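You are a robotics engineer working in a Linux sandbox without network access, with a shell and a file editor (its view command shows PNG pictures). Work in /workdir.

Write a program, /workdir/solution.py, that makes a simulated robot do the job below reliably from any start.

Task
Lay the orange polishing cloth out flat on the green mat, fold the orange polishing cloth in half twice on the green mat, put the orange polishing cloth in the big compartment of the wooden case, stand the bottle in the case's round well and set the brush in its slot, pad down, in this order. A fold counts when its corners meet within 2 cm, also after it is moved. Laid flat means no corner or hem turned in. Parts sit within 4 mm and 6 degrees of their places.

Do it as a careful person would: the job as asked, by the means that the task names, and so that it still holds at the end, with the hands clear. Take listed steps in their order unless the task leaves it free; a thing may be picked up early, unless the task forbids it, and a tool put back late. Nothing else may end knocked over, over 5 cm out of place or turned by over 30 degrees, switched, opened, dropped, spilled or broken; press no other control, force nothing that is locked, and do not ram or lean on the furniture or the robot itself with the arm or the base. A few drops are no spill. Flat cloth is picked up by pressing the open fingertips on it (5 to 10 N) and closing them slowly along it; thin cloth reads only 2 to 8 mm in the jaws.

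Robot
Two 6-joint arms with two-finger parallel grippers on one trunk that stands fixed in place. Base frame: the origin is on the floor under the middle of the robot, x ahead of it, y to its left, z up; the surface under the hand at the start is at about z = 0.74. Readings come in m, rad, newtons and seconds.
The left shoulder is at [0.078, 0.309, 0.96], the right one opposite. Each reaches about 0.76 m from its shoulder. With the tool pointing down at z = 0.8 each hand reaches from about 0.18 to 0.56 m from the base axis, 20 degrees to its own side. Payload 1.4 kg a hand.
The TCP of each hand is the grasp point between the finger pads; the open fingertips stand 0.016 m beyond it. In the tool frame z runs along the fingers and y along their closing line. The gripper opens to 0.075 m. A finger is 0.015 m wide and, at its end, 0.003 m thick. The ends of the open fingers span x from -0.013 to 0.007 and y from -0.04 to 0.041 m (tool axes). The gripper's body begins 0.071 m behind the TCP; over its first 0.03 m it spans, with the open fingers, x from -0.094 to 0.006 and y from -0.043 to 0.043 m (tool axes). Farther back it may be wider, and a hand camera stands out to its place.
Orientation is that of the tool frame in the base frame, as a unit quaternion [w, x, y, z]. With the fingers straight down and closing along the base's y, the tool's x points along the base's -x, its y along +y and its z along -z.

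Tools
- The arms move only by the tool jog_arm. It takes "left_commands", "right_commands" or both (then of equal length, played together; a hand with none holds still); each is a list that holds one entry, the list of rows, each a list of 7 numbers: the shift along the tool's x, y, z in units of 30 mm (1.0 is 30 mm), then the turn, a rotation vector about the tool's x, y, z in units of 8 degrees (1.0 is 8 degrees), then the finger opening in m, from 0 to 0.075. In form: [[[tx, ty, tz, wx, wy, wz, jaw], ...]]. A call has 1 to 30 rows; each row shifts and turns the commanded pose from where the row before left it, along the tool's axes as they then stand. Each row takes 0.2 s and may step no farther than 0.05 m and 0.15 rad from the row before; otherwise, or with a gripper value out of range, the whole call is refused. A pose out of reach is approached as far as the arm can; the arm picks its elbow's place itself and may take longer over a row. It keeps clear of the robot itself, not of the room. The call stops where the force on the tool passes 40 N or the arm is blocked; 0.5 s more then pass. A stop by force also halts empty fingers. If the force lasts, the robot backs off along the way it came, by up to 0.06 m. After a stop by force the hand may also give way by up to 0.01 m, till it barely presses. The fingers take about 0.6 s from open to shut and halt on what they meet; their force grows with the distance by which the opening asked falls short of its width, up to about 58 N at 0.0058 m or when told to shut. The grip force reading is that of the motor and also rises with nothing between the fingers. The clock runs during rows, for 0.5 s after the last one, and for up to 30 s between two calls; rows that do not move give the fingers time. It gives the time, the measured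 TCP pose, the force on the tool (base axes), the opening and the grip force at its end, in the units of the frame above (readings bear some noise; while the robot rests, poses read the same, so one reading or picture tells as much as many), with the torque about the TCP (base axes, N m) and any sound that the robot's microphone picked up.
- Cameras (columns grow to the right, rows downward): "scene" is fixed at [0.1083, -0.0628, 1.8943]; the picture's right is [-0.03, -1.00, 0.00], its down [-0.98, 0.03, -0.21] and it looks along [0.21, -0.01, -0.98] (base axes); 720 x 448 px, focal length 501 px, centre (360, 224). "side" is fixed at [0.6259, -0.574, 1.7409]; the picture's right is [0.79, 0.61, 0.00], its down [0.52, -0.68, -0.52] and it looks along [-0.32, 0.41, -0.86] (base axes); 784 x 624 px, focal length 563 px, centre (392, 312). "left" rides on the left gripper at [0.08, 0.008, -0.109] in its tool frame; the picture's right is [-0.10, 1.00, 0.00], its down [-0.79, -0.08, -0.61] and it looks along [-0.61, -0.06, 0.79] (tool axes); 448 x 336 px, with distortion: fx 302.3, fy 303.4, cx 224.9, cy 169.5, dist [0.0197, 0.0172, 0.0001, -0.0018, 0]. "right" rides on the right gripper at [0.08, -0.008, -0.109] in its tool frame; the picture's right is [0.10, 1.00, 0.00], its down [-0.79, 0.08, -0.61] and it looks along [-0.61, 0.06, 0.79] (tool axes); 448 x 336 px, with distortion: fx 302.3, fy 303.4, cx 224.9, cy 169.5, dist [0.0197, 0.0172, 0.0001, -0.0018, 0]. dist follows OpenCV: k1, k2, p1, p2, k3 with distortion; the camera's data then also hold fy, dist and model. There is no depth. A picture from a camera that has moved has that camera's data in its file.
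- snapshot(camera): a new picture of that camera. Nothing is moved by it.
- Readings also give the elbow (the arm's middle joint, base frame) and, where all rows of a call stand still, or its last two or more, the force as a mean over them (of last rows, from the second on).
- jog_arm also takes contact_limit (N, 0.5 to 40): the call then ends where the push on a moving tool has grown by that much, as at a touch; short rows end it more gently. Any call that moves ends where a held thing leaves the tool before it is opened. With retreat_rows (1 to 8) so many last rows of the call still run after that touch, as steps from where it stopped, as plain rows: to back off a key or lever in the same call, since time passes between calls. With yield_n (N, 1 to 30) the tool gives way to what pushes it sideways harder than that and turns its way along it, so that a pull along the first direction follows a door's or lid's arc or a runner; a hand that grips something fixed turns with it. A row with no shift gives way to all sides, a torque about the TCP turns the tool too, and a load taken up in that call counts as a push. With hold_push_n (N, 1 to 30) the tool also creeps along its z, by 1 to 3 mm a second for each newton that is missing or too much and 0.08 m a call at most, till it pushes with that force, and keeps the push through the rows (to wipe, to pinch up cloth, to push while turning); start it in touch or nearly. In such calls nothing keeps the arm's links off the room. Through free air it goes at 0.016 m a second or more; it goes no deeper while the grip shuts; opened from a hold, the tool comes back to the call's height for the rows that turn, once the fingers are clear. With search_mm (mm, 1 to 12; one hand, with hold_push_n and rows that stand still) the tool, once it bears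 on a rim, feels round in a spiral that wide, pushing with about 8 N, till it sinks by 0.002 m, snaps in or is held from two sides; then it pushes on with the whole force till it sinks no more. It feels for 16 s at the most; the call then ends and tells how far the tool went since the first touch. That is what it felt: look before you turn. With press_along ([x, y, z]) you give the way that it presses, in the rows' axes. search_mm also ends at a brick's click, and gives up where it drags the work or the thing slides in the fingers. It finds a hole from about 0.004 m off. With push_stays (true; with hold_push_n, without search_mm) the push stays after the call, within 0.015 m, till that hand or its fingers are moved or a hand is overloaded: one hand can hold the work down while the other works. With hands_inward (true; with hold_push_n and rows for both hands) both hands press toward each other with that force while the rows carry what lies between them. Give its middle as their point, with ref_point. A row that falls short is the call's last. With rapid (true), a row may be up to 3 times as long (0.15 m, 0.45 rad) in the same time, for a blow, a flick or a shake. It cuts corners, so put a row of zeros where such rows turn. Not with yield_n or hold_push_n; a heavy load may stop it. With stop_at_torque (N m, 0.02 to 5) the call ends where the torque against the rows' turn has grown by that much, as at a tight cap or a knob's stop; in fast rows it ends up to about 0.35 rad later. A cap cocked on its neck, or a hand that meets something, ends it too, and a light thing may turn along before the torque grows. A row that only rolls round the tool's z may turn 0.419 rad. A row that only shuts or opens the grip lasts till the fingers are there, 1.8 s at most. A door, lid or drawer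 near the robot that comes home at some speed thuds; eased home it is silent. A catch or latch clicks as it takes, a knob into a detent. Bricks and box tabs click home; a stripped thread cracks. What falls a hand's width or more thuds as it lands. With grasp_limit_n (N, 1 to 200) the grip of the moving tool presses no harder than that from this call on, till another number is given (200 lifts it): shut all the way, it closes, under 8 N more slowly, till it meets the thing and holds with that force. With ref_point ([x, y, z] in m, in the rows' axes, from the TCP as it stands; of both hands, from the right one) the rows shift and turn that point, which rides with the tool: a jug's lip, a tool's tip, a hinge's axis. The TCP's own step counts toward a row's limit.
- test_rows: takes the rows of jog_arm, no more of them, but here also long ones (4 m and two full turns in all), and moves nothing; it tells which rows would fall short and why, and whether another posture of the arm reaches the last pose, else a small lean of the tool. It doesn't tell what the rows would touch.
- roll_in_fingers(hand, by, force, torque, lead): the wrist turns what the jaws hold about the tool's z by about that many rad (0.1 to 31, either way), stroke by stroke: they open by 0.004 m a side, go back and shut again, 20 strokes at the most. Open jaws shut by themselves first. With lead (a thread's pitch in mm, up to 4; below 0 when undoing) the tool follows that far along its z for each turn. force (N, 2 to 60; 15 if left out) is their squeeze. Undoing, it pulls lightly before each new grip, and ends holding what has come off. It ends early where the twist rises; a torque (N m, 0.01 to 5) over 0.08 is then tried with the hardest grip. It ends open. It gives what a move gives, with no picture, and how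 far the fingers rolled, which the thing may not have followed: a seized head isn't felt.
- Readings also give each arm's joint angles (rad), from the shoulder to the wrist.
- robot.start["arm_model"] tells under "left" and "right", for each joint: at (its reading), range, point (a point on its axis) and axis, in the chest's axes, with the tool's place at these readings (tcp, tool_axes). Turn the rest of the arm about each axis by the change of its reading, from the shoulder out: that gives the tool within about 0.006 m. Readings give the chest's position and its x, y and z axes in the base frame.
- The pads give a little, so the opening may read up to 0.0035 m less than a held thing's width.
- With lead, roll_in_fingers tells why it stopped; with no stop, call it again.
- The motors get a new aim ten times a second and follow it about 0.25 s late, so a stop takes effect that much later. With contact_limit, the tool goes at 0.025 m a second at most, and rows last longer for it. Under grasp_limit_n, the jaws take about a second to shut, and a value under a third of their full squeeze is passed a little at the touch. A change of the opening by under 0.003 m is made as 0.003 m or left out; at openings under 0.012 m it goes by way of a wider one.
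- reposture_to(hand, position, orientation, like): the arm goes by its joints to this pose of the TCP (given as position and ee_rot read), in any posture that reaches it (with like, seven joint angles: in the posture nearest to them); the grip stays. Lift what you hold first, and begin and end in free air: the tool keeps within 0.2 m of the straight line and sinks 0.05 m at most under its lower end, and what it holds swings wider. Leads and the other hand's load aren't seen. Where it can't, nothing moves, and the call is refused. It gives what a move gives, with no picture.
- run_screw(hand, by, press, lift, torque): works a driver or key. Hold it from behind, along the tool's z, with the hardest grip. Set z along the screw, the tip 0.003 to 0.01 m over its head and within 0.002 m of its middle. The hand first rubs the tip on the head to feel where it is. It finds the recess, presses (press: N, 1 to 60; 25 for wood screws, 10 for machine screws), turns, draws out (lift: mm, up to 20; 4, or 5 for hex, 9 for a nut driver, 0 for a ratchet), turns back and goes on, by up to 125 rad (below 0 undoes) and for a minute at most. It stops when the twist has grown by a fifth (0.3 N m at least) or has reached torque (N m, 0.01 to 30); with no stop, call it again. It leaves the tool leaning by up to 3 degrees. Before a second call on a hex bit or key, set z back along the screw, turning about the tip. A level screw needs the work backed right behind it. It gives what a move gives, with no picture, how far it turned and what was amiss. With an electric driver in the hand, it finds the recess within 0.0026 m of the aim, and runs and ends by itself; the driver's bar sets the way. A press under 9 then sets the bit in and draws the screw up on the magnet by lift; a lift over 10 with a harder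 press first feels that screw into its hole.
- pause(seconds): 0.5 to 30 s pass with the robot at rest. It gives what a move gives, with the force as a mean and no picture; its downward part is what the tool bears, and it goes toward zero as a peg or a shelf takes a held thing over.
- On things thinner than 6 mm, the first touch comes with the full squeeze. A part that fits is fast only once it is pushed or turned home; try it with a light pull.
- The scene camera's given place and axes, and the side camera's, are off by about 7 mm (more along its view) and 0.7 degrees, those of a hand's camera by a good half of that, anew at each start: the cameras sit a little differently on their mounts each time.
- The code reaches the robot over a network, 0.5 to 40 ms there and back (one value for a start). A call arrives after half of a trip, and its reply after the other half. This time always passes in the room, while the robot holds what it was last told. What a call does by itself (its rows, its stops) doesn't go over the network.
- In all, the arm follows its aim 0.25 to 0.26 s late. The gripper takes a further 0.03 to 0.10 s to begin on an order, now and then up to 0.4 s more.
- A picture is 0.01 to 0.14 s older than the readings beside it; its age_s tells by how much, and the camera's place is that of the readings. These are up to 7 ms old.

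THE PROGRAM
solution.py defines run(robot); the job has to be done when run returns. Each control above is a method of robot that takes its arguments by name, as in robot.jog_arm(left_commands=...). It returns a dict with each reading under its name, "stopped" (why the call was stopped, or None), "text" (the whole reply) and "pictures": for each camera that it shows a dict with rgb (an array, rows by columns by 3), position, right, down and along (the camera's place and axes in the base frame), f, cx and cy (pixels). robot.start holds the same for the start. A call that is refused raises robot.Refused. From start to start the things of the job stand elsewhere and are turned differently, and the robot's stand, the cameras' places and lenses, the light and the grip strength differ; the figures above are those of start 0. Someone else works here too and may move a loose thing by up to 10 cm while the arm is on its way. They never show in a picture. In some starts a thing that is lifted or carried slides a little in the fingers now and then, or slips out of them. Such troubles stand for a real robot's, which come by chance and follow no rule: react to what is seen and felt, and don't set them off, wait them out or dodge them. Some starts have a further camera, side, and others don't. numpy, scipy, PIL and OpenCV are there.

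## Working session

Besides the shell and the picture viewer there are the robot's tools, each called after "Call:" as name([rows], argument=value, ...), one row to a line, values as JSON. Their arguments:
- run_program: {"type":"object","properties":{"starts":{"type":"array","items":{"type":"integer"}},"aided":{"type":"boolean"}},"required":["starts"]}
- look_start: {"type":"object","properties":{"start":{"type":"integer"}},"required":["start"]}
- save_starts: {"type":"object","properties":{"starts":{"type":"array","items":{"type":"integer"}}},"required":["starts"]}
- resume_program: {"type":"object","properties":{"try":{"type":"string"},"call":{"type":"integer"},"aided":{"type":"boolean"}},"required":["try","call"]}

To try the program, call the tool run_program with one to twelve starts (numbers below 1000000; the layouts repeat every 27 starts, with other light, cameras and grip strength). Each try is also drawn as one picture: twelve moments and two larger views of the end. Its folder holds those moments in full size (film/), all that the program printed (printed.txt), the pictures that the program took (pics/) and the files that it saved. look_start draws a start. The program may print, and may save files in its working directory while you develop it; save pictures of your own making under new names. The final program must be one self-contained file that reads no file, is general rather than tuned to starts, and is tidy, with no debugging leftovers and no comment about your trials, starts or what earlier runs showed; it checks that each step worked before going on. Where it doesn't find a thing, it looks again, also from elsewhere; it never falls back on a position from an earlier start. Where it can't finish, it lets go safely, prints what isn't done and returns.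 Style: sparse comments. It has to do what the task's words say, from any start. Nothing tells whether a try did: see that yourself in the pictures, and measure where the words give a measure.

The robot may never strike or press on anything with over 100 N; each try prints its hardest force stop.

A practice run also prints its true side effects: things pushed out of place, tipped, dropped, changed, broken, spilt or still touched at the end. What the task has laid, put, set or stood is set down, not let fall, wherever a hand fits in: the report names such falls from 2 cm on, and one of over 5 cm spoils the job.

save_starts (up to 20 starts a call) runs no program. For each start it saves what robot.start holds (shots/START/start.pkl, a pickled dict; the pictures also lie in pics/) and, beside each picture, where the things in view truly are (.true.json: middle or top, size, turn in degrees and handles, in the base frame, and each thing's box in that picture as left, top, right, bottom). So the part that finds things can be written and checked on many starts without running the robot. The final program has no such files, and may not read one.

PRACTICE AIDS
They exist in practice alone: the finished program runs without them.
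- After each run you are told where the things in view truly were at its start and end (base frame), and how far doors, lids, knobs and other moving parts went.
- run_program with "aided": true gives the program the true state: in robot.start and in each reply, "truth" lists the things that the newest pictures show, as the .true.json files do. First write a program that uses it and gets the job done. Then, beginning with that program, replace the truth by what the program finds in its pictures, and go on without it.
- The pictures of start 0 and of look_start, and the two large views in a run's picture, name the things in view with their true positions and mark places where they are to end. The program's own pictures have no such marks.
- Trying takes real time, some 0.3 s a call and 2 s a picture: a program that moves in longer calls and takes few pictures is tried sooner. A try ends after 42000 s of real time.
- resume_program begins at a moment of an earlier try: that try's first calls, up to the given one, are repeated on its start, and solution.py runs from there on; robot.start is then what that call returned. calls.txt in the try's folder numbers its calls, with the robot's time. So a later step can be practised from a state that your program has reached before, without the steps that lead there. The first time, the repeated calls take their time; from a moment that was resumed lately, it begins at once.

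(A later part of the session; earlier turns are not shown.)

```bash
cd /workdir; cat src_bak_239/b_hands.py; diff src_bak_210/b_hands.py src_bak_239/b_hands.py; cat src/dev.py
```

```text
# ---------------------------------------------------------------- fingertips on the table

POINT = np.array([0.005, 0, TIP])
HULL = np.array([[0.115, 0.03, -0.085], [0.115, -0.03, -0.085], [-0.094, 0.043, -0.071],
                 [-0.094, -0.043, -0.071], [0.006, 0.043, -0.071], [0.006, -0.043, -0.071]])
BALLS = np.array([[-0.01, 0, -0.035, 0.028], [-0.045, 0, -0.1, 0.055], [-0.045, 0, -0.165, 0.067],
                  [-0.05, 0, -0.23, 0.065], [0.085, 0, -0.11, 0.035]])
ROLL = 1.8
GAP = 0.046
LIGHT = 0.3


def tipped(xy, height, R):
    """The pose that puts the fingertips at this place."""
    return at(xy, height) - R @ POINT, R


def tip(arm):
    p, R = arm.pose
    return p + R @ POINT - at([0, 0])


def facing(R):
    """The yaw of an orientation, whatever its lean."""
    axis = np.cross(R[:, 2], -UP)
    upright = rot(unit(axis) * np.arctan2(norm(axis), -R[2, 2])) @ R
    return heading(-upright[:, 0])


def clearance(rig, pose):
    """How far the gripper's body and camera keep off the table, the things on it and the trunk."""
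    p, R = pose
    hull = p + HULL @ R.T - at([0, 0])
    gaps = hull[:, 2]
    for centre, half, top in rig.obstacles:
        gaps = np.minimum(gaps, np.maximum((np.abs(hull[:, :2] - centre) - half).max(1) - 0.012, hull[:, 2] - top))
    wrist, lens = p + R @ WRIST, p + R @ BALLS[4, :3]
    return np.array([gaps.min() - 0.008, max(wrist[0] - 0.22, wrist[2] - 1.03),
                     max(lens[0] - 0.2, lens[2] - 0.93, abs(lens[1]) - 0.38)])


def clear(rig, pose):
    return clearance(rig, pose).min() > 0


def apart(poses):
    """The gap between the two hands."""
    sets = []
    for arm, (p, R) in poses.items():
        pivots = arm.chain(arm.joints((p, R))[0])[1]
        sets.append((np.vstack([p + BALLS[:, :3] @ R.T, pivots[3], (pivots[2] + pivots[3]) / 2]),
                     np.r_[BALLS[:, 3], 0.053, 0.045]))
    (a, ra), (b, rb) = sets
    return (np.linalg.norm(a[:, None] - b, axis=2) - ra[:, None] - rb).min()


def rollable(arm, xy, yaw):
    return arm.bearing(xy) + np.clip(wrap(yaw - arm.bearing(xy)), -ROLL, ROLL)


def reach(rig, arm, xy, height, yaw, least=0.0, skew=0.0):
    """Fingertips at this place, leaning by `least` or as much more as is needed; `skew` keeps the wrist to its side."""
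    out = arm.bearing(xy) - arm.sign * skew
    axis = np.array([np.sin(out), -np.cos(out), 0])
    upright, best = tool(rollable(arm, xy, yaw)), None
    for tilt in np.r_[np.arange(least, 1.45, 0.04), np.arange(least - 0.04, -0.6, -0.04)]:
        pose = tipped(xy, height, rot(tilt * axis) @ upright)
        margin = arm.margin(pose) if clear(rig, pose) else -9
        if margin > 0.12:
            return pose
        if best is None or margin > best[0]:
            best = margin, pose
    return best[1]


def nearest(rig, arm, xy, height, R, beside=None):
    """Fingertips at this place, the tool turned from R no more than joints, trunk and the other hand's pose demand."""
    ideal = tipped(xy, height, R)
    shift, turned = arm.nominal(ideal)[0] - ideal[0], arm.nominal(ideal)[1]

    def misses(change):
        pose = tipped(xy, height, rot(change) @ R)
        room = apart({arm: pose, rig.other(arm): beside}) - 0.03 if beside else 0
        slack = arm.joints((pose[0] + shift, rot(change) @ turned))[1] - 0.12
        return np.r_[change * [1, 1, 1.5], 15 * np.minimum(np.r_[slack, 6 * clearance(rig, pose), 6 * room], 0)]

    return tipped(xy, height, rot(least_squares(misses, np.zeros(3), xtol=1e-3).x) @ R)


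def carry(rig, paths, speed=0.2, least=0.3, skew=0.0, **options):
    """Takes fingertips through waypoints (x, y, height, yaw); `least` and `skew` hold for both hands, or come in pairs."""
    least, skew = (dict(zip(rig.arms, np.broadcast_to(value, 2))) for value in (least, skew))
    last = {arm: np.r_[arm.aim[0] + arm.aim[1] @ POINT - at([0, 0]), facing(arm.aim[1])] for arm in paths}
    tilt = {arm: np.arccos(min(1, -arm.aim[1][2, 2])) for arm in paths}
    goals = {arm: [] for arm in paths}
    for i in range(max(len(path) for path in paths.values())):
        ends = {arm: np.array(path[min(i, len(path) - 1)], float) for arm, path in paths.items()}
        for arm in paths:
            for w in (last[arm], ends[arm]):
                w[3] = rollable(arm, w, w[3])
        count = max(max(norm(ends[a][:3] - last[a][:3]) / (0.2 * speed), abs(ends[a][3] - last[a][3]) / 0.11)
                    for a in paths)
        count = max(1, int(np.ceil(count)))
        for arm, k in product(paths, range(count)):
            w = last[arm] + (ends[arm] - last[arm]) * (k + 1) / count
            tilt[arm] += np.clip(least[arm] - tilt[arm], -0.07, 0.07)
            goals[arm].append(reach(rig, arm, w[:2], w[2], w[3], tilt[arm], skew[arm]))
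        last = ends
    return rig.move(goals, speed=0.21, **options)


def pinch_tool(rig, arm, xy, ridge, slack=0.7, least=0.0, beside=None, flips=(0, np.pi)):
    """An orientation that sets both fingertips down, about `ridge` running between them, or None."""
    out, other = arm.bearing(xy), rig.other(arm)
    options = product(flips, np.linspace(-slack, slack, 2 * int(slack / 0.1) + 1), np.arange(least, 0.66, 0.05))
    options = sorted(options, key=lambda o: 2 * abs(o[1]) + 1.2 * o[2] + 0.3 * abs(wrap(ridge + o[0] + o[1] - out)))
    for (margin, room), (flip, turn, tilt) in product(((0.1, 0.04), (0.1, 0.015), (0.04, 0.015)), options):
        yaw = ridge + flip + turn
        if abs(wrap(yaw - out)) < ROLL + 0.15 * (len(flips) == 1):
            R = tool(yaw, tilt * np.sign(np.cos(yaw - out)))
            low = tipped(xy, 0, R)
            if (arm.margin(low) > margin and arm.margin(tipped(xy, 0.03, R)) > margin - 0.02 and clear(rig, low)
                    and apart({arm: low, other: beside or other.aim}) > room):
                return R
    return None


def hover(rig, places, gap, height=0.07):
    """Holds each hand over its place so that its camera has the place in sight."""
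    poses = {}
    for arm, (xy, R) in places.items():
        sight = R @ unit([-0.36, 0, 1])
        p = at(xy) - R @ arm.lens
        poses[arm] = p + sight * (TABLE + height - (p + R @ POINT)[2]) / sight[2], R
        if arm.margin(poses[arm]) < 0.02 or not clear(rig, poses[arm]):
            poses[arm] = reach(rig, arm, xy, height, facing(R), np.arccos(min(1, -R[2, 2])))
    return rig.swing(poses, jaw=gap)


def pinch(rig, places, gap=GAP, push=6.0, floor=0.0, ease=0.0, light=LIGHT):
    """Each arm presses its open fingertips on the cloth at its (xy, orientation) and shuts them.
    At the opening `ease` they stop pressing: the ridge then stands, and stays in their middle."""
    def bear(steps):
        rig.send({arm: [(arm.pressing(tipped(xy, floor, R), force), jaw) for force, jaw in steps]
                  for arm, (xy, R) in places.items()})
        if gap > 0.07: print('   jog', *['%s x%.1f z%.1f l%.1f' % (a.side[0], 1e3 * (tip(a)[0] - xy[0]), 1e3 * tip(a)[2], np.degrees(rotvec(a.pose[1] @ R.T)[1])) for a, (xy, R) in places.items()])  # DEV

    down = {arm: [tipped(xy, floor + h, R) for h in (0.03, 0.008)] for arm, (xy, R) in places.items()}
    if not rig.move(down, speed=0.12, jaw=gap):
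        return None
    bear([(force, gap) for force in np.linspace(0, push, 4)])
    if ease:
        bear([(push, jaw) for jaw in np.linspace(gap, ease, int((gap - ease) / 0.005) + 1)[1:]] + [(light, ease)] * 3)
        bear([(light, jaw) for jaw in np.linspace(ease, 0, 5)[1:]])
    else:
        rig.grip(list(places), 0, 4 if gap < 0.061 and push < 9 else 12)
    rig.move({arm: tipped(xy, floor + 0.015, R) for arm, (xy, R) in places.items()}, speed=0.1)
    return all([clasps(arm) for arm in places])


def clasps(arm):
    """Whether there is cloth in the shut jaws; if so, each move from now on watches that it stays."""
    arm.holding = 0.0007 if arm.width > 0.0007 else 0.0
    return bool(arm.holding)


def unclasp(rig, arms, gap):
    for arm in arms:
        arm.holding = 0.0
    rig.grip(arms, gap, 2)


def back_off(rig, arms):
    """Draws each hand back along its fingers and up."""
    poses = {arm: arm.aim for arm in arms if tip(arm)[2] < 0.13}
    if poses:
        rig.swing({arm: (p - 0.04 * R[:, 2] + UP * max(0.01, 0.06 - tip(arm)[2]), R) for arm, (p, R) in poses.items()})


def let_go(rig, arms, gap=0.025):
    unclasp(rig, arms, gap)
    back_off(rig, arms)


def iron(rig, places, gap, push):
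    """Undoes a pinch: the fingertips bear lightly on the cloth and spread it as they open."""
    rig.move({arm: tipped(xy, 0.006, R) for arm, (xy, R) in places.items()}, speed=0.1)
    for arm in places:
        arm.holding = 0.0
    rig.send({arm: [(arm.pressing(tipped(xy, 0, R), push), t * gap) for t in (0, 0, 0.25, 0.5, 0.75, 1, 1)]
              for arm, (xy, R) in places.items()})
    rig.move({arm: [tipped(xy, h, R) for h in (0.01, 0.04)] for arm, (xy, R) in places.items()}, speed=0.12)


def stroke(rig, strokes):
    """Each arm sets its shut fingertips on the cloth and drags it along its (from, to)."""
    def along(arm, share, height):
        start, end = strokes[arm]
        return nearest(rig, arm, start + (end - start) * share, height, tools[arm])

    tools = {}
    for arm, (start, end) in strokes.items():
        far = max(start, end, key=lambda xy: norm(xy - arm.base))
        yaw = arm.bearing(far) - 1.5 * arm.sign * (norm(far - arm.base) > 0.57)
        tools[arm] = reach(rig, arm, far, 0.01, yaw, 0.3)[1]
    above = {arm: reach(rig, arm, strokes[arm][0], 0.06, facing(R), np.arccos(-R[2, 2])) for arm, R in tools.items()}
    stages = above, *({arm: along(arm, share, 0) for arm in tools} for share in (0, 1))
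    must(min(map(apart, stages)) > 0.015, "there is no room for both hands")
    must(rig.swing(above, jaw=0))
    must(rig.move({arm: [along(arm, 0, height) for height in (0.03, 0.006)] for arm in tools}, speed=0.12))
    count = 1 + int(max(norm(end - start) for start, end in strokes.values()) / 0.01)
    shares = np.r_[0, 0, np.arange(1, count + 1) / count, 1]
    must(rig.send({arm: [(arm.pressing(along(arm, t, 0), 3.0), 0) for t in shares] for arm in tools}))
    rig.move({arm: [along(arm, 1, height) for height in (0.01, 0.03)] for arm in tools}, speed=0.12)
    rig.park()
142c142
< def pinch(rig, places, gap=GAP, push=6.0, floor=0.0, ease=0.0):
---
> def pinch(rig, places, gap=GAP, push=6.0, floor=0.0, ease=0.0, light=LIGHT):
147a148
>         if gap > 0.07: print('   jog', *['%s x%.1f z%.1f l%.1f' % (a.side[0], 1e3 * (tip(a)[0] - xy[0]), 1e3 * tip(a)[2], np.degrees(rotvec(a.pose[1] @ R.T)[1])) for a, (xy, R) in places.items()])  # DEV
154,155c155,156
<         bear([(push, jaw) for jaw in np.linspace(gap, ease, int((gap - ease) / 0.005) + 1)[1:]] + [(LIGHT, ease)] * 3)
<         bear([(LIGHT, jaw) for jaw in np.linspace(ease, 0, 5)[1:]])
---
>         bear([(push, jaw) for jaw in np.linspace(gap, ease, int((gap - ease) / 0.005) + 1)[1:]] + [(light, ease)] * 3)
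>         bear([(light, jaw) for jaw in np.linspace(ease, 0, 5)[1:]])


# ---- DEV
import pickle, base64, time as _time
np.set_printoptions(precision=3, suppress=True, linewidth=170)
import builtins
def print(*a, **k):
    with open('log.txt', 'a') as f: builtins.print(*a, file=f, **k)
LIMIT = 600
class Spy:
    def __init__(s, robot):
        s.r = robot; s.start = robot.start; s.Refused = robot.Refused; s.truth = {}; s.n = 0; s.t = 0
        s.note(robot.start)
    def note(s, r):
        for x in r.get('truth', []): s.truth[x['name']] = x
        s.t = r.get('time', s.t)
    def __getattr__(s, k):
        def f(**kw):
            if s.t > LIMIT: raise Failed('dev limit')
            r = getattr(s.r, k)(**kw); s.n += 1; s.note(r)
            if k == 'jog_arm':
                for l in r['text'].split('\n'):
                    if 'out of reach' in l: print('   !', s.n, l[:170])
                if r['stopped'] and 'contact_limit' not in kw: print('   ! stopped', s.n, r['stopped'][11:90], [f.name for f in __import__('traceback').extract_stack()][-5:-2], r['left_wrist_force'], r['right_wrist_force'], r['left_position'], r['right_position'])
            return r
        return f
def tru(rig, P):
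    P = np.array(P, float); m = np.array(rig.robot.truth['green mat']['top'])
    P[..., :2] = (P[..., :2] - m[:2]) @ rig.mat.R[:2, :2].T + rig.mat.centre
    return P
def own(rig): return tru(rig, rig.robot.truth['orange polishing cloth']['own_corners'])
def mm(v): return np.round(np.asarray(v) * 1000).astype(int).tolist()
_states = {}
def checkpoint(rig, **extra):
    _states[rig.robot.n] = dict(mat=(rig.mat.centre, rig.mat.yaw), fixed=rig.fixed, wood=rig.wood, obstacles=rig.obstacles, case=rig.case and (rig.case.p, rig.case.R), extra=extra, truth=dict(rig.robot.truth),
        arms=[(a.error, a.command, a.jaw, a.holding, a.body) for a in rig.arms])
    pickle.dump(_states, open('state.pkl', 'wb'))
def say(rig, what, look=False, **extra):
    if look: keep(rig, what, rig.overview()[::-1])
    checkpoint(rig, **extra)
    t = rig.robot.truth.get('orange polishing cloth')
    if t is None or what in ('over', 'stowed', 'cal'): print('[%d %.0fs] %s' % (rig.robot.n, rig.robot.t, what)); return
    print('[%d %.0fs] %s open %.2f top %d' % (rig.robot.n, rig.robot.t, what, t['lies_open'], 1000 * (t['top_z'] - TABLE)),
          str(mm(own(rig) - at(rig.mat.centre))).replace(' ', ''), 'w', mm([a.width * 10 for a in rig.arms]))
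    if t['top_z'] < 0.7: raise Failed('fell')
def begin(robot):
    rig = Rig(Spy(robot))
    if RESUME:
        now = np.r_[rig.left.reading[0], rig.right.reading[0]]
        def off(z):
            a, b = z[1]['truth'].get('orange polishing cloth'), rig.robot.truth.get('orange polishing cloth')
            return norm(np.r_[z[1]['arms'][0][1][0], z[1]['arms'][1][1][0]] - now) + (norm(np.array(a['own_corners']) - b['own_corners']) if b else 0)
        n, s = min(pickle.loads(base64.b64decode(RESUME)), key=off)
        if 'orange polishing cloth' not in rig.robot.truth:
            rig.robot.snapshot(camera='scene'); n, s = min(pickle.loads(base64.b64decode(RESUME)), key=off); n += 1
        rig.mat = Mat(*s['mat']); rig.fixed = s['fixed']; rig.robot.n = n
        rig.robot.truth = {**s['truth'], **rig.robot.truth}
        for a, z in zip(rig.arms, s['arms']): a.error, a.command, a.jaw, a.holding, a.body = z
        for a in rig.arms: a.error = np.r_[a.error, 0, 0, 0][:20]; a.holding *= not (a.holding < 0.001 and a.width > 0.015)
        rig.wood, rig.obstacles = s['wood'], s['obstacles']
        rig.order = s.get('order', [0, 1, 2, 3]); rig.extra = s['extra']; rig.edge = -0.185
        if s.get('case'): rig.case = Case(*s['case'])
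        if not any(a.holding for a in rig.arms) and all(tip(a)[2] > 0.15 for a in rig.arms):
            for a in rig.arms: a.astray = True; a.command = a.nominal(rig.home(a))
            rig.park()
    else:
        rig.calibrate(); say(rig, 'cal')
    return rig
real_run = run
def spreadof(rig):
    c = own(rig); return '%d/%d' % (mm(np.linalg.norm(c[:, None, :2] - c[:, :2], axis=2).max()), mm(np.linalg.norm(c[:, None] - c, axis=2).max()))
def run(robot):
    try: main(robot)
    except Exception:
        import traceback; print('EXC', traceback.format_exc().strip().split('\n')[-1], [(f.name, f.lineno) for f in traceback.extract_tb(__import__('sys').exc_info()[2])][1:-2])
_data = []; _moved = []
def keep(rig, label, views, **extra):
    t = rig.robot.truth.get('orange polishing cloth')
    _data.append(dict(label=label, n=rig.robot.n, views=[dict(v.__dict__) for v in views], mat=(rig.mat.centre, rig.mat.yaw), own=own(rig) if t else None,
                      truth=dict(rig.robot.truth), tips=[tip(a) if a.holding else None for a in rig.arms], **extra))
    pickle.dump(_data[-1], open('d%03d.pkl' % len(_data), 'wb'))
def tell(rig, what, thing, view=None):
    name = {'Bottle': 'cleaner bottle', 'Brush': 'record brush', 'Case': 'wooden case'}[type(thing).__name__]
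    t = rig.robot.truth.get(name)
    if view is not None: keep(rig, what, [view], thing=(type(thing).__name__, thing.p, thing.R))
    if t is None: print('  [%d] %s %s' % (rig.robot.n, what, name), mm(thing.p), 's%.2f' % thing.score); return
    c = thing.p + thing.R[:, 2] * {'Bottle': 0.049, 'Brush': 0.015, 'Case': 0.018}[type(thing).__name__]
    T = tru(rig, t['centre'])
    cs = rig.robot.truth.get('wooden case')
    print('  [%d] %-9s %-6s err %s s%.2f tilt %.1f/%s yaw %.1f/%s' % (rig.robot.n, what, name.split()[-1], np.round((c - T) * 1000, 1), thing.score, np.degrees(np.arccos(min(1, thing.R[2, 2]))), t['tilt'],
          np.degrees(heading(thing.R[:, 0]) - rig.mat.yaw), t['yaw'] + 90), 'in case', mm(np.array(t['centre']) - [*cs['centre'][:2], TABLE]) if cs else '')
def shot(rig, arm, label): keep(rig, label, [rig.look(arm)])
def all3(rig, label, third='side'):
    for cam in (rig.left, rig.right, third if third in rig.fixed else 'scene'): shot(rig, cam, label)
def closeups(rig, what):
    rig.park(); views = rig.overview()[::-1]
    c = at(tru(rig, rig.robot.truth['orange polishing cloth']['centre']))
    keep(rig, what, views + [inspect(rig, rig.left, c, 0.17)])
    rig.park(); say(rig, what)

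def rel(rig, name, yaw, cam=None):
    shot(rig, cam or rig.right, 'f'); checkpoint(rig); c = own(rig); Rz = rot([0, 0, yaw])
    c = c[getattr(rig, 'order', [0, 1, 2, 3])]
    print('  [%d] %-6s' % (rig.robot.n, name), spreadof(rig), str(mm(((c[1:] - c[0]) @ Rz))).replace(' ', ''), 'b', mm([*rig.mat.local(c[0]), c[0, 2] - TABLE]))
def ordered(rig):
    c = rig.mat.local(own(rig)); c -= c.mean(0)
    rig.order = [int(np.argmax(c @ k)) for k in ((1, 1), (-1, 1), (-1, -1), (1, -1))]
def gauge(rig, what):
    if not rig.robot.truth: return
    rig.robot.snapshot(camera='side' if 'side' in rig.fixed else 'scene'); c = own(rig)
    print('   gauge', what, '%d' % (100 * np.linalg.norm(c[:, None] - c, axis=2).sum() / 2 / 1.708), 'low', mm(c[:, 2].min() - TABLE))
```

```bash
cd /workdir; ls -la --time-style=full-iso src/x_*.py src/old_fold.py src/exp9[7-9].py src/exp10[0-4].py | awk '{print $5,$6,$7,$9}'; cat src/x_flip.py | head -70; grep -n "def lane" -A6 src/d_spread.py; grep -n "def remote" -A4 src/d_spread.py; diff src_bak_239/a_core.py src/a_core.py; diff src_bak_239/d_spread.py src/d_spread.py
```

```text
1536 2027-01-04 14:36:55.350108221 src/exp100.py
978 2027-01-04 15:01:39.230713175 src/exp101.py
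2177 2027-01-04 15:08:31.576321397 src/exp102.py
3349 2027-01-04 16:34:26.069725545 src/exp103.py
3248 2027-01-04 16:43:37.202286416 src/exp104.py
1631 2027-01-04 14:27:41.766185388 src/exp97.py
3781 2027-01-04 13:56:57.553685215 src/exp98.py
1113 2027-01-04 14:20:32.670331835 src/exp99.py
7868 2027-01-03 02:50:59.685860267 src/old_fold.py
3266 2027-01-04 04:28:55.524435265 src/x_book.py
2617 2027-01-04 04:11:12.353431757 src/x_flip.py
3420 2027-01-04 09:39:34.752027660 src/x_single.py
1728 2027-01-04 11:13:40.351857846 src/x_smooth.py
2456 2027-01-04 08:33:16.706913963 src/x_trial.py
2566 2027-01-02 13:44:14.499869231 src/x_util.py


def wedge2(rig, arm, shape, centre, yaw, stack, gap=0.036, out=0.008, push=5, extra=0.0):
    outward = way(yaw + np.pi / 2)
    inner = rim(shape, centre, outward) - (gap - out) * outward

    def closing(width, tilt, rise=0.0):
        lean = np.arcsin(min(stack / (width + 0.003), 0.55))
        R, toe = tool(yaw, tilt, -lean - extra), np.array([min(0.005, 0.04 * tilt - 0.003), -width / 2, TIP])
        return (at(inner, min(stack, np.sin(lean) * (width + 0.003)) + rise) - R @ toe, R), toe

    def bearing(width, push):
        pose, toe = closing(width, tilt)
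        return arm.pressing(pose, push, toe)

    tilt = max(np.arange(0, 0.65, 0.05), key=lambda t: min(0.12, *(arm.margin(closing(w, t)[0]) for w in (gap, 0.006))))
    must(arm.margin(closing(gap, tilt)[0]) > 0.03, "the cloth is out of reach")
    must(hover(rig, {arm: (inner, tool(yaw, tilt))}, gap))
    view = rig.look(arm); keep(rig, 'f', [view])
    must(unmoved(view, shape), "the cloth has been moved")
    must(rig.move({arm: [closing(gap, tilt, rise)[0] for rise in (0.04, 0.006)]}, speed=0.1))
    rig.send({arm: [(bearing(gap, f), gap) for f in (0, push / 2, push, push)]
              + [(bearing(width, push), width) for width in np.arange(gap - 0.004, 0.011, -0.004)]
              + [(bearing(0.006, push), 0)] * 2})
    shot(rig, arm, 'f'); say(rig, 'shut tilt %.2f' % tilt)
    clasps(arm)
    return inner, tilt


def flip(rig, shape, aside=-0.02, **options):
    arm = rig.right
    centre, yaw, _ = shape.misfit(STRIP)
    left = way(yaw + np.pi / 2)
    centre = centre + aside * way(yaw)
    centre = (rim(shape, centre, left) + rim(shape, centre, -left)) / 2
    grip, tilt = wedge2(rig, arm, shape, centre, yaw, 0.002, **options)
    s = (grip - centre) @ left
    must(arm.holding, 'missed')
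    def both(what):
        shot(rig, arm, 'f'); shot(rig, 'side' if 'side' in rig.fixed else 'scene', 'f'); say(rig, what)
    lead(rig, arm, centre, yaw, tilt, [(s - 0.005, 0.02, 0), (s - 0.03, 0.05, 0.1)]); both('up %d' % mm(s))
    lead(rig, arm, centre, yaw, tilt, [(0.03, 0.07, 0.3), (-0.01, 0.075, 0.5)]); both('top')
    lead(rig, arm, centre, yaw, 0, [(-0.05, 0.06, 0.7), (-s + 0.015, 0.035, 0.8)]); both('over')
    lead(rig, arm, centre, yaw, 0, [(-s, 0.012, 0.8)], rest=1); both('down')
    unclasp(rig, [arm], 0.02); shot(rig, arm, 'f')
    lead(rig, arm, centre, yaw, 0, [(-s - 0.04, 0.018, 0.8), (-s - 0.05, 0.06, 0.5)], speed=0.08)
    rig.park()
    shape = survey(rig); say(rig, 'SQUARE %s' % spreadof(rig))
    keep(rig, 'f', [inspect(rig, rig.right, at(shape.centre), 0.14)]); rig.park()
    return shape
32:def lane(rig):
33-    """Where across the mat both arms work best."""
34-    return np.clip(-rig.mat.centre[1], -0.035, 0.035)
35-
36-
37-def remote(rig):
38-    """From 0 to 1: how much the mat strains the left arm's reach."""
37:def remote(rig):
38-    """From 0 to 1: how much the mat strains the left arm's reach."""
39-    return np.interp(norm(rig.mat.centre - rig.left.base), (0.58, 0.62), (0, 1))
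40-
41-
483a484,485
>         self.sway = -1
>         self.alarms = 0
231c231
<             return pinch(rig, {arm: (xy, pose[1])}, 0.04, 5.0, floor + 0.003, 0.02)
---
>             return pinch(rig, {arm: (xy, pose[1])}, 0.04, 5.0, floor + 0.003, 0.3)
```

```bash
cd /workdir; cat tools/dry0.py; cat tools/dry16.py; cat tools/build.py; cat tools/fp.py; grep -n "^def \|^class \|    def " src/a_core.py src/c_see.py src/d_spread.py | sed 's/src\///' | awk -F: '{printf "%s:%s %s\n",$1,$2,$3}' | tr -s ' ' | tr '\n' ';'
```

```text
import sys,pickle,numpy as np,re
src=''.join(open(f'/workdir/src/{p}.py').read() for p in 'a_core b_hands c_see d_spread e_fold f_things g_stow'.split())
exec(src)
import builtins
notes=[]; V=1
def print(*a): notes.append(' '.join(map(str,a)).strip()) if 'offs' not in a[0] else 0
def all3(*a): pass
def shot(*a): pass
def gauge(*a): pass
def mm(v): return np.round(np.asarray(v)*1000).astype(int).tolist()
last=[]
def keep(*a,**k): pass
def check_unmoved(*a): return True
def must(ok,what=''):
    if not ok: notes.append('MUST '+what)
start=pickle.load(open('/workdir/shots/0/start.pkl','rb'))
class RB: pass
rb=RB(); rb.start=start
MATS=[(0.475,-0.155),(0.525,-0.155),(0.525,-0.005),(0.475,0.045),(0.475,-0.105),(0.425,-0.055),(0.525,-0.105),(0.475,-0.005),(0.525,-0.055),(0.475,-0.055),(0.425,-0.105),(0.425,-0.005),(0.575,-0.055)]
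log=[]; cur=[]; full={}
def say(rig,what,*a,**k):
    if cur:
        c=np.array(cur); full[what]=c; log.append((what,c[:,0].min(),c[:,1].min(),c[:,2].min(),c[:,3].min())); cur.clear()
class Dry(Rig):
    def look(s,c): pass
    def send(s,plan,**o):
        for i in range(max(map(len,plan.values()))):
            for a,st in plan.items():
                a.command,a.jaw=st[min(i,len(st)-1)]; a.reading=a.command; a.width=max(a.jaw,0.002)
            cur.append([*(a.joints(a.command)[1].min() if a in plan else 9 for a in s.arms),apart({a:a.aim for a in s.arms}),min(clearance(s,raised(a.aim,0.006+max(0,-(a.aim[0]+a.aim[1]@POINT)[2]+TABLE))).min()>-0.005 for a in s.arms)])
        return True
class Sh:
    def __init__(s,c,yaw,size):
        s.c,s.yaw=np.array(c),yaw; last.append(s); h=np.array(size)/2
        t=np.linspace(-1,1,30); s.ring=s.c+np.vstack([np.c_[t*h[0],0*t+k*h[1]] for k in(1,-1)]+[np.c_[0*t+k*h[0],t*h[1]] for k in (1,-1)])@rot([0,0,yaw])[:2,:2].T
    def box(s): return {k:s.c+rot([0,0,s.yaw])[:2,:2]@(np.array(k)*0.125) for k in product((1,-1),repeat=2)},0
    def misfit(s,size): return s.c,s.yaw,0.003
def setup(m):
    rig=Dry(rb); rig.mat=Mat(np.array(m),0.0); rig.case=Case(at(np.array(m)+[-0.04,0.323]))
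    rig.obstacles=[(np.array(m)+[-0.04,0.365],np.array([0.0975,0.1675]),0.035)]
    rig.park(); cur.clear(); log.clear(); notes.clear()
    return rig
exec(open('/workdir/tools/dry0.py').read())
def rel(*a): pass
exec(open('/workdir/src/%s.py'%sys.argv[1]).read())
def pics(rig,w): say(rig,w)
for m in MATS[:int(sys.argv[2])]:
    rig=setup(m)
    fold_twice(rig,Sh(rig.mat.point(np.interp(m[0],(0.425,0.525),(0.015,-0.015)),lane(rig)),float(sys.argv[3]),TURNED))
    builtins.print(m,[(w,round(a,2),round(b,2),round(c,3),int(d)) for w,a,b,c,d in [(l[0],*map(float,l[1:])) for l in log]],notes)
import sys,pickle,base64,glob
# build.py part part ... [@run:n ...]
res=[];parts=[]
for a in sys.argv[1:]:
    if a[0]=='@':
        d,n=a[1:].split(':');n=int(n)
        st=pickle.load(open(f'/workdir/runs/{d}/state.pkl','rb')); res.append((n,st[n]))
        import numpy as np
        for k in sorted(st):
            t=st[k]['truth'].get('orange polishing cloth')
            if k<=n and t and t['lies_open']>0.93:
                c=np.array(t['own_corners'])[:,:2]; c-=c.mean(0); st[n]['order']=[int(np.argmax(c@k)) for k in ((1,1),(-1,1),(-1,-1),(1,-1))]
    else: parts+=('a_core b_hands c_see d_spread e_fold f_things g_stow h_run dev'.split() if a=='ALL' else [a])
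s=''.join(open(f'/workdir/src/{p}.py').read() for p in parts)
if 'dev' in parts: s+='\nRESUME = '+(repr(base64.b64encode(pickle.dumps(res))) if res else 'None')+'\n'
compile(s,'solution.py','exec')
open('/workdir/solution.py','w').write(s)
import symtable,builtins
top=symtable.symtable(s,'s','exec'); known={x.get_name() for x in top.get_symbols() if x.is_assigned() or x.is_imported() or x.is_namespace()}|set(dir(builtins))
def walk(t):
    for x in t.get_symbols():
        if x.is_global() and x.is_referenced() and x.get_name() not in known: print('UNDEFINED',x.get_name(),'in',t.get_name())
    for c in t.get_children(): walk(c)
walk(top)
import re,collections
print(*['TWICE '+k for k,v in collections.Counter(re.findall(r'^def (\w+)',s,re.M)).items() if v>1 and k not in('run','spreadof')],end='')
import sys; sys.path.insert(0,'/workdir/tools')
from lib import *
import os
# fp.py labels cols W run:lo:hi ... : hand pictures and plan views with the true corners
labs,cols,W=sys.argv[1].split(','),int(sys.argv[2]),int(sys.argv[3]); Hh=W*3//4; ims=[]
C=[(255,0,0),(255,255,255),(0,0,0),(255,0,255)]
for a in sys.argv[4:]:
    d,*rg=a.split(':'); lo,hi=map(int,rg) if rg else (0,9999)
    for dd in sorted(glob.glob('/workdir/runs/%s'%d)):
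      for r in recs(dd,*labs):
        if not lo<=r['n']<=hi: continue
        vs=[mk(v) for v in r['views']]
        if vs[0].rgb.shape[0]==336:
            im=cv2.resize(vs[0].rgb,(W,Hh),interpolation=cv2.INTER_AREA if W<448 else cv2.INTER_CUBIC); P=vs[0].project(r['own'])*W/448
        else:
            c=np.array(r['truth']['orange polishing cloth']['centre']); v=min(vs,key=lambda v:norm(c-v.pos)/v.K[0,0])
            k=W/(float(os.environ.get('S',0.3))*v.K[0,0]/norm(c-v.pos)); u=v.project(c[None])[0]
            M=np.array([[k,0,W/2-k*u[0]],[0,k,Hh/2-k*u[1]]]); im=cv2.warpAffine(v.rgb,M,(W,Hh),flags=cv2.INTER_CUBIC); P=v.project(r['own'])@M[:,:2].T+M[:,2]
        im=im[...,::-1].copy()
        for p,c in zip(P,C): cv2.circle(im,tuple(int(x) for x in np.clip(p,-999,999)),2,c,-1)
        cv2.putText(im,'%s %d'%(r['run'],r['n']),(3,12),0,0.4,(255,255,255),1); ims.append(im)
      while len(ims)%int(os.environ.get('G',cols)): ims.append(ims[0]*0)
sheet(ims,cols)
a_core.py:22 class Failed(Exception);a_core.py:26 class Setback(Failed);a_core.py:30 def must(done, what="a move was cut short");a_core.py:37 def rot(v);a_core.py:41 def rotvec(R);a_core.py:45 def norm(v);a_core.py:49 def unit(v);a_core.py:54 def heading(v);a_core.py:58 def way(angle);a_core.py:62 def wrap(angle, period=2 * np.pi);a_core.py:66 def at(xy, height=0.0);a_core.py:70 def tool(yaw, tilt=0.0, lean=0.0);a_core.py:75 def blend(a, b, t);a_core.py:79 class View;a_core.py:82 def __init__(self, pic);a_core.py:92 def hide(self, points);a_core.py:97 def tones(self, pixels);a_core.py:101 def rays(self, uv);a_core.py:106 def hit(self, uv, height=0.0);a_core.py:110 def project(self, points);a_core.py:123 def sample(self, image, points, fill=0.0);a_core.py:130 class Grid;a_core.py:133 def __init__(self, centre, half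, step);a_core.py:139 def points(self, height=0.0);a_core.py:142 def cell(self, xy);a_core.py:145 def value(self, image, xy);a_core.py:169 class Arm;a_core.py:172 def __init__(self, side, start);a_core.py:190 def read(self, reply);a_core.py:199 def chain(self, q, R=np.eye(3), t=np.zeros(3));a_core.py:207 def joints(self, pose);a_core.py:227 def true_chain(self, q);a_core.py:246 def true(self, pose);a_core.py:252 def nominal(self, pose);a_core.py:261 def margin(self, pose);a_core.py:266 def pose(self);a_core.py:270 def aim(self);a_core.py:273 def pressing(self, pose, newtons, point=(0, 0, TIP));a_core.py:279 def bearing(self, xy);a_core.py:282 def camera(self, pose);a_core.py:286 def place(self, view);a_core.py:295 def slopes(self, view);a_core.py:305 def calibrate(self, views, mat);a_core.py:340 def find_fingertips(views);a_core.py:352 def largest(mask);a_core.py:359 def greenness(rgb, blur=0.8);a_core.py:366 def chroma(rgb, blur=0.7);a_core.py:372 def mat_edge(view);a_core.py:395 class Mat;a_core.py:398 def __init__(self, centre, yaw);a_core.py:402 def point(self, x, y);a_core.py:405 def local(self, xy);a_core.py:408 def misfit(self, pos, R, rays);a_core.py:421 def table_colour(self, views);a_core.py:429 def table_edge(self, views);a_core.py:440 def align(self, view);a_core.py:454 def find_mat(views);a_core.py:473 class Rig;a_core.py:476 def __init__(self, robot);a_core.py:487 def other(self, arm);a_core.py:490 def read(self, reply);a_core.py:498 def jog(self, steps, **options);a_core.py:526 def send(self, plan, **options);a_core.py:542 def move(self, goals, speed=0.2, jaw=None, rest=0, **options);a_core.py:561 def swing(self, goals, jaw=None, rest=1);a_core.py:576 def grip(self, arms, jaw, rows=1, **options);a_core.py:580 def look(self, camera);a_core.py:593 def overview(self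);a_core.py:596 def home(self, arm, aside=0.52);a_core.py:599 def park(self, *arms);a_core.py:610 def survey_poses(self, arm, count);a_core.py:629 def calibrate(self);c_see.py:9 def grow(mask, size);c_see.py:13 def cloth_pixels(view, dimmest=-1.2);c_see.py:24 class Corner;c_see.py:27 def __init__(self, shape, index);c_see.py:57 def cross(a, b);c_see.py:61 def fit_line(points);c_see.py:67 class Shape;c_see.py:70 def __init__(self, views, grid, hidden=(), height=0.001, dimmest=-1.2);c_see.py:103 def depth(self);c_see.py:107 def deepest(self, among=True);c_see.py:110 def box(self);c_see.py:118 def misfit(self, size, curl=0.0);c_see.py:134 def chamfer(self, size);c_see.py:144 def skew(self);c_see.py:150 def fits(self, size, within);d_spread.py:9 def survey(rig, arms=());d_spread.py:16 def search(rig);d_spread.py:32 def lane(rig);d_spread.py:37 def remote(rig);d_spread.py:42 def inside(xy, inward, closing, gap);d_spread.py:48 def closer(rig, arm, xy, inward, within=0.015);d_spread.py:61 def take(rig, corners, gap=GAP, slack=0.7, single=False);d_spread.py:65 def places(arms);d_spread.py:108 def release(rig, arms);d_spread.py:113 def put_down(rig);d_spread.py:124 def trail(rig, arm, length);d_spread.py:137 def sweep(rig, span, path, inward, **options);d_spread.py:142 def room(leaning);d_spread.py:151 def between(rig);d_spread.py:155 def shake(rig, arms, jerk);d_spread.py:160 def hang(rig, longest, x, inward);d_spread.py:174 def lay_away(rig, inward);d_spread.py:180 def lay_flat(rig, inward);d_spread.py:193 def draw_up(rig, shape);d_spread.py:203 def corner_goal(rig, half, key);d_spread.py:208 def drag_corners(rig, corners, half, *keys);d_spread.py:214 def first_hold(rig, shape, tried);d_spread.py:224 def take_top(rig, arms, xy, floor=0.0);d_spread.py:235 def take_tail(rig, holder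);d_spread.py:255 def open_out(rig, holder);d_spread.py:269 def peer(rig, arm, xy);d_spread.py:279 def stretch(rig, shape);d_spread.py:300 def is_flat(rig, shape);d_spread.py:306 def slide_near(rig, shape);d_spread.py:323 def relay(rig, shape, again);d_spread.py:342 def workable(rig, arm, xy);d_spread.py:351 def wipe(rig, shape, through, course);d_spread.py:368 def pair(places, heights, aside=0.0);d_spread.py:379 def go(*stages);d_spread.py:393 def creases(shape);d_spread.py:410 def smooth(rig, shape);d_spread.py:441 def spread(rig, layered);
```

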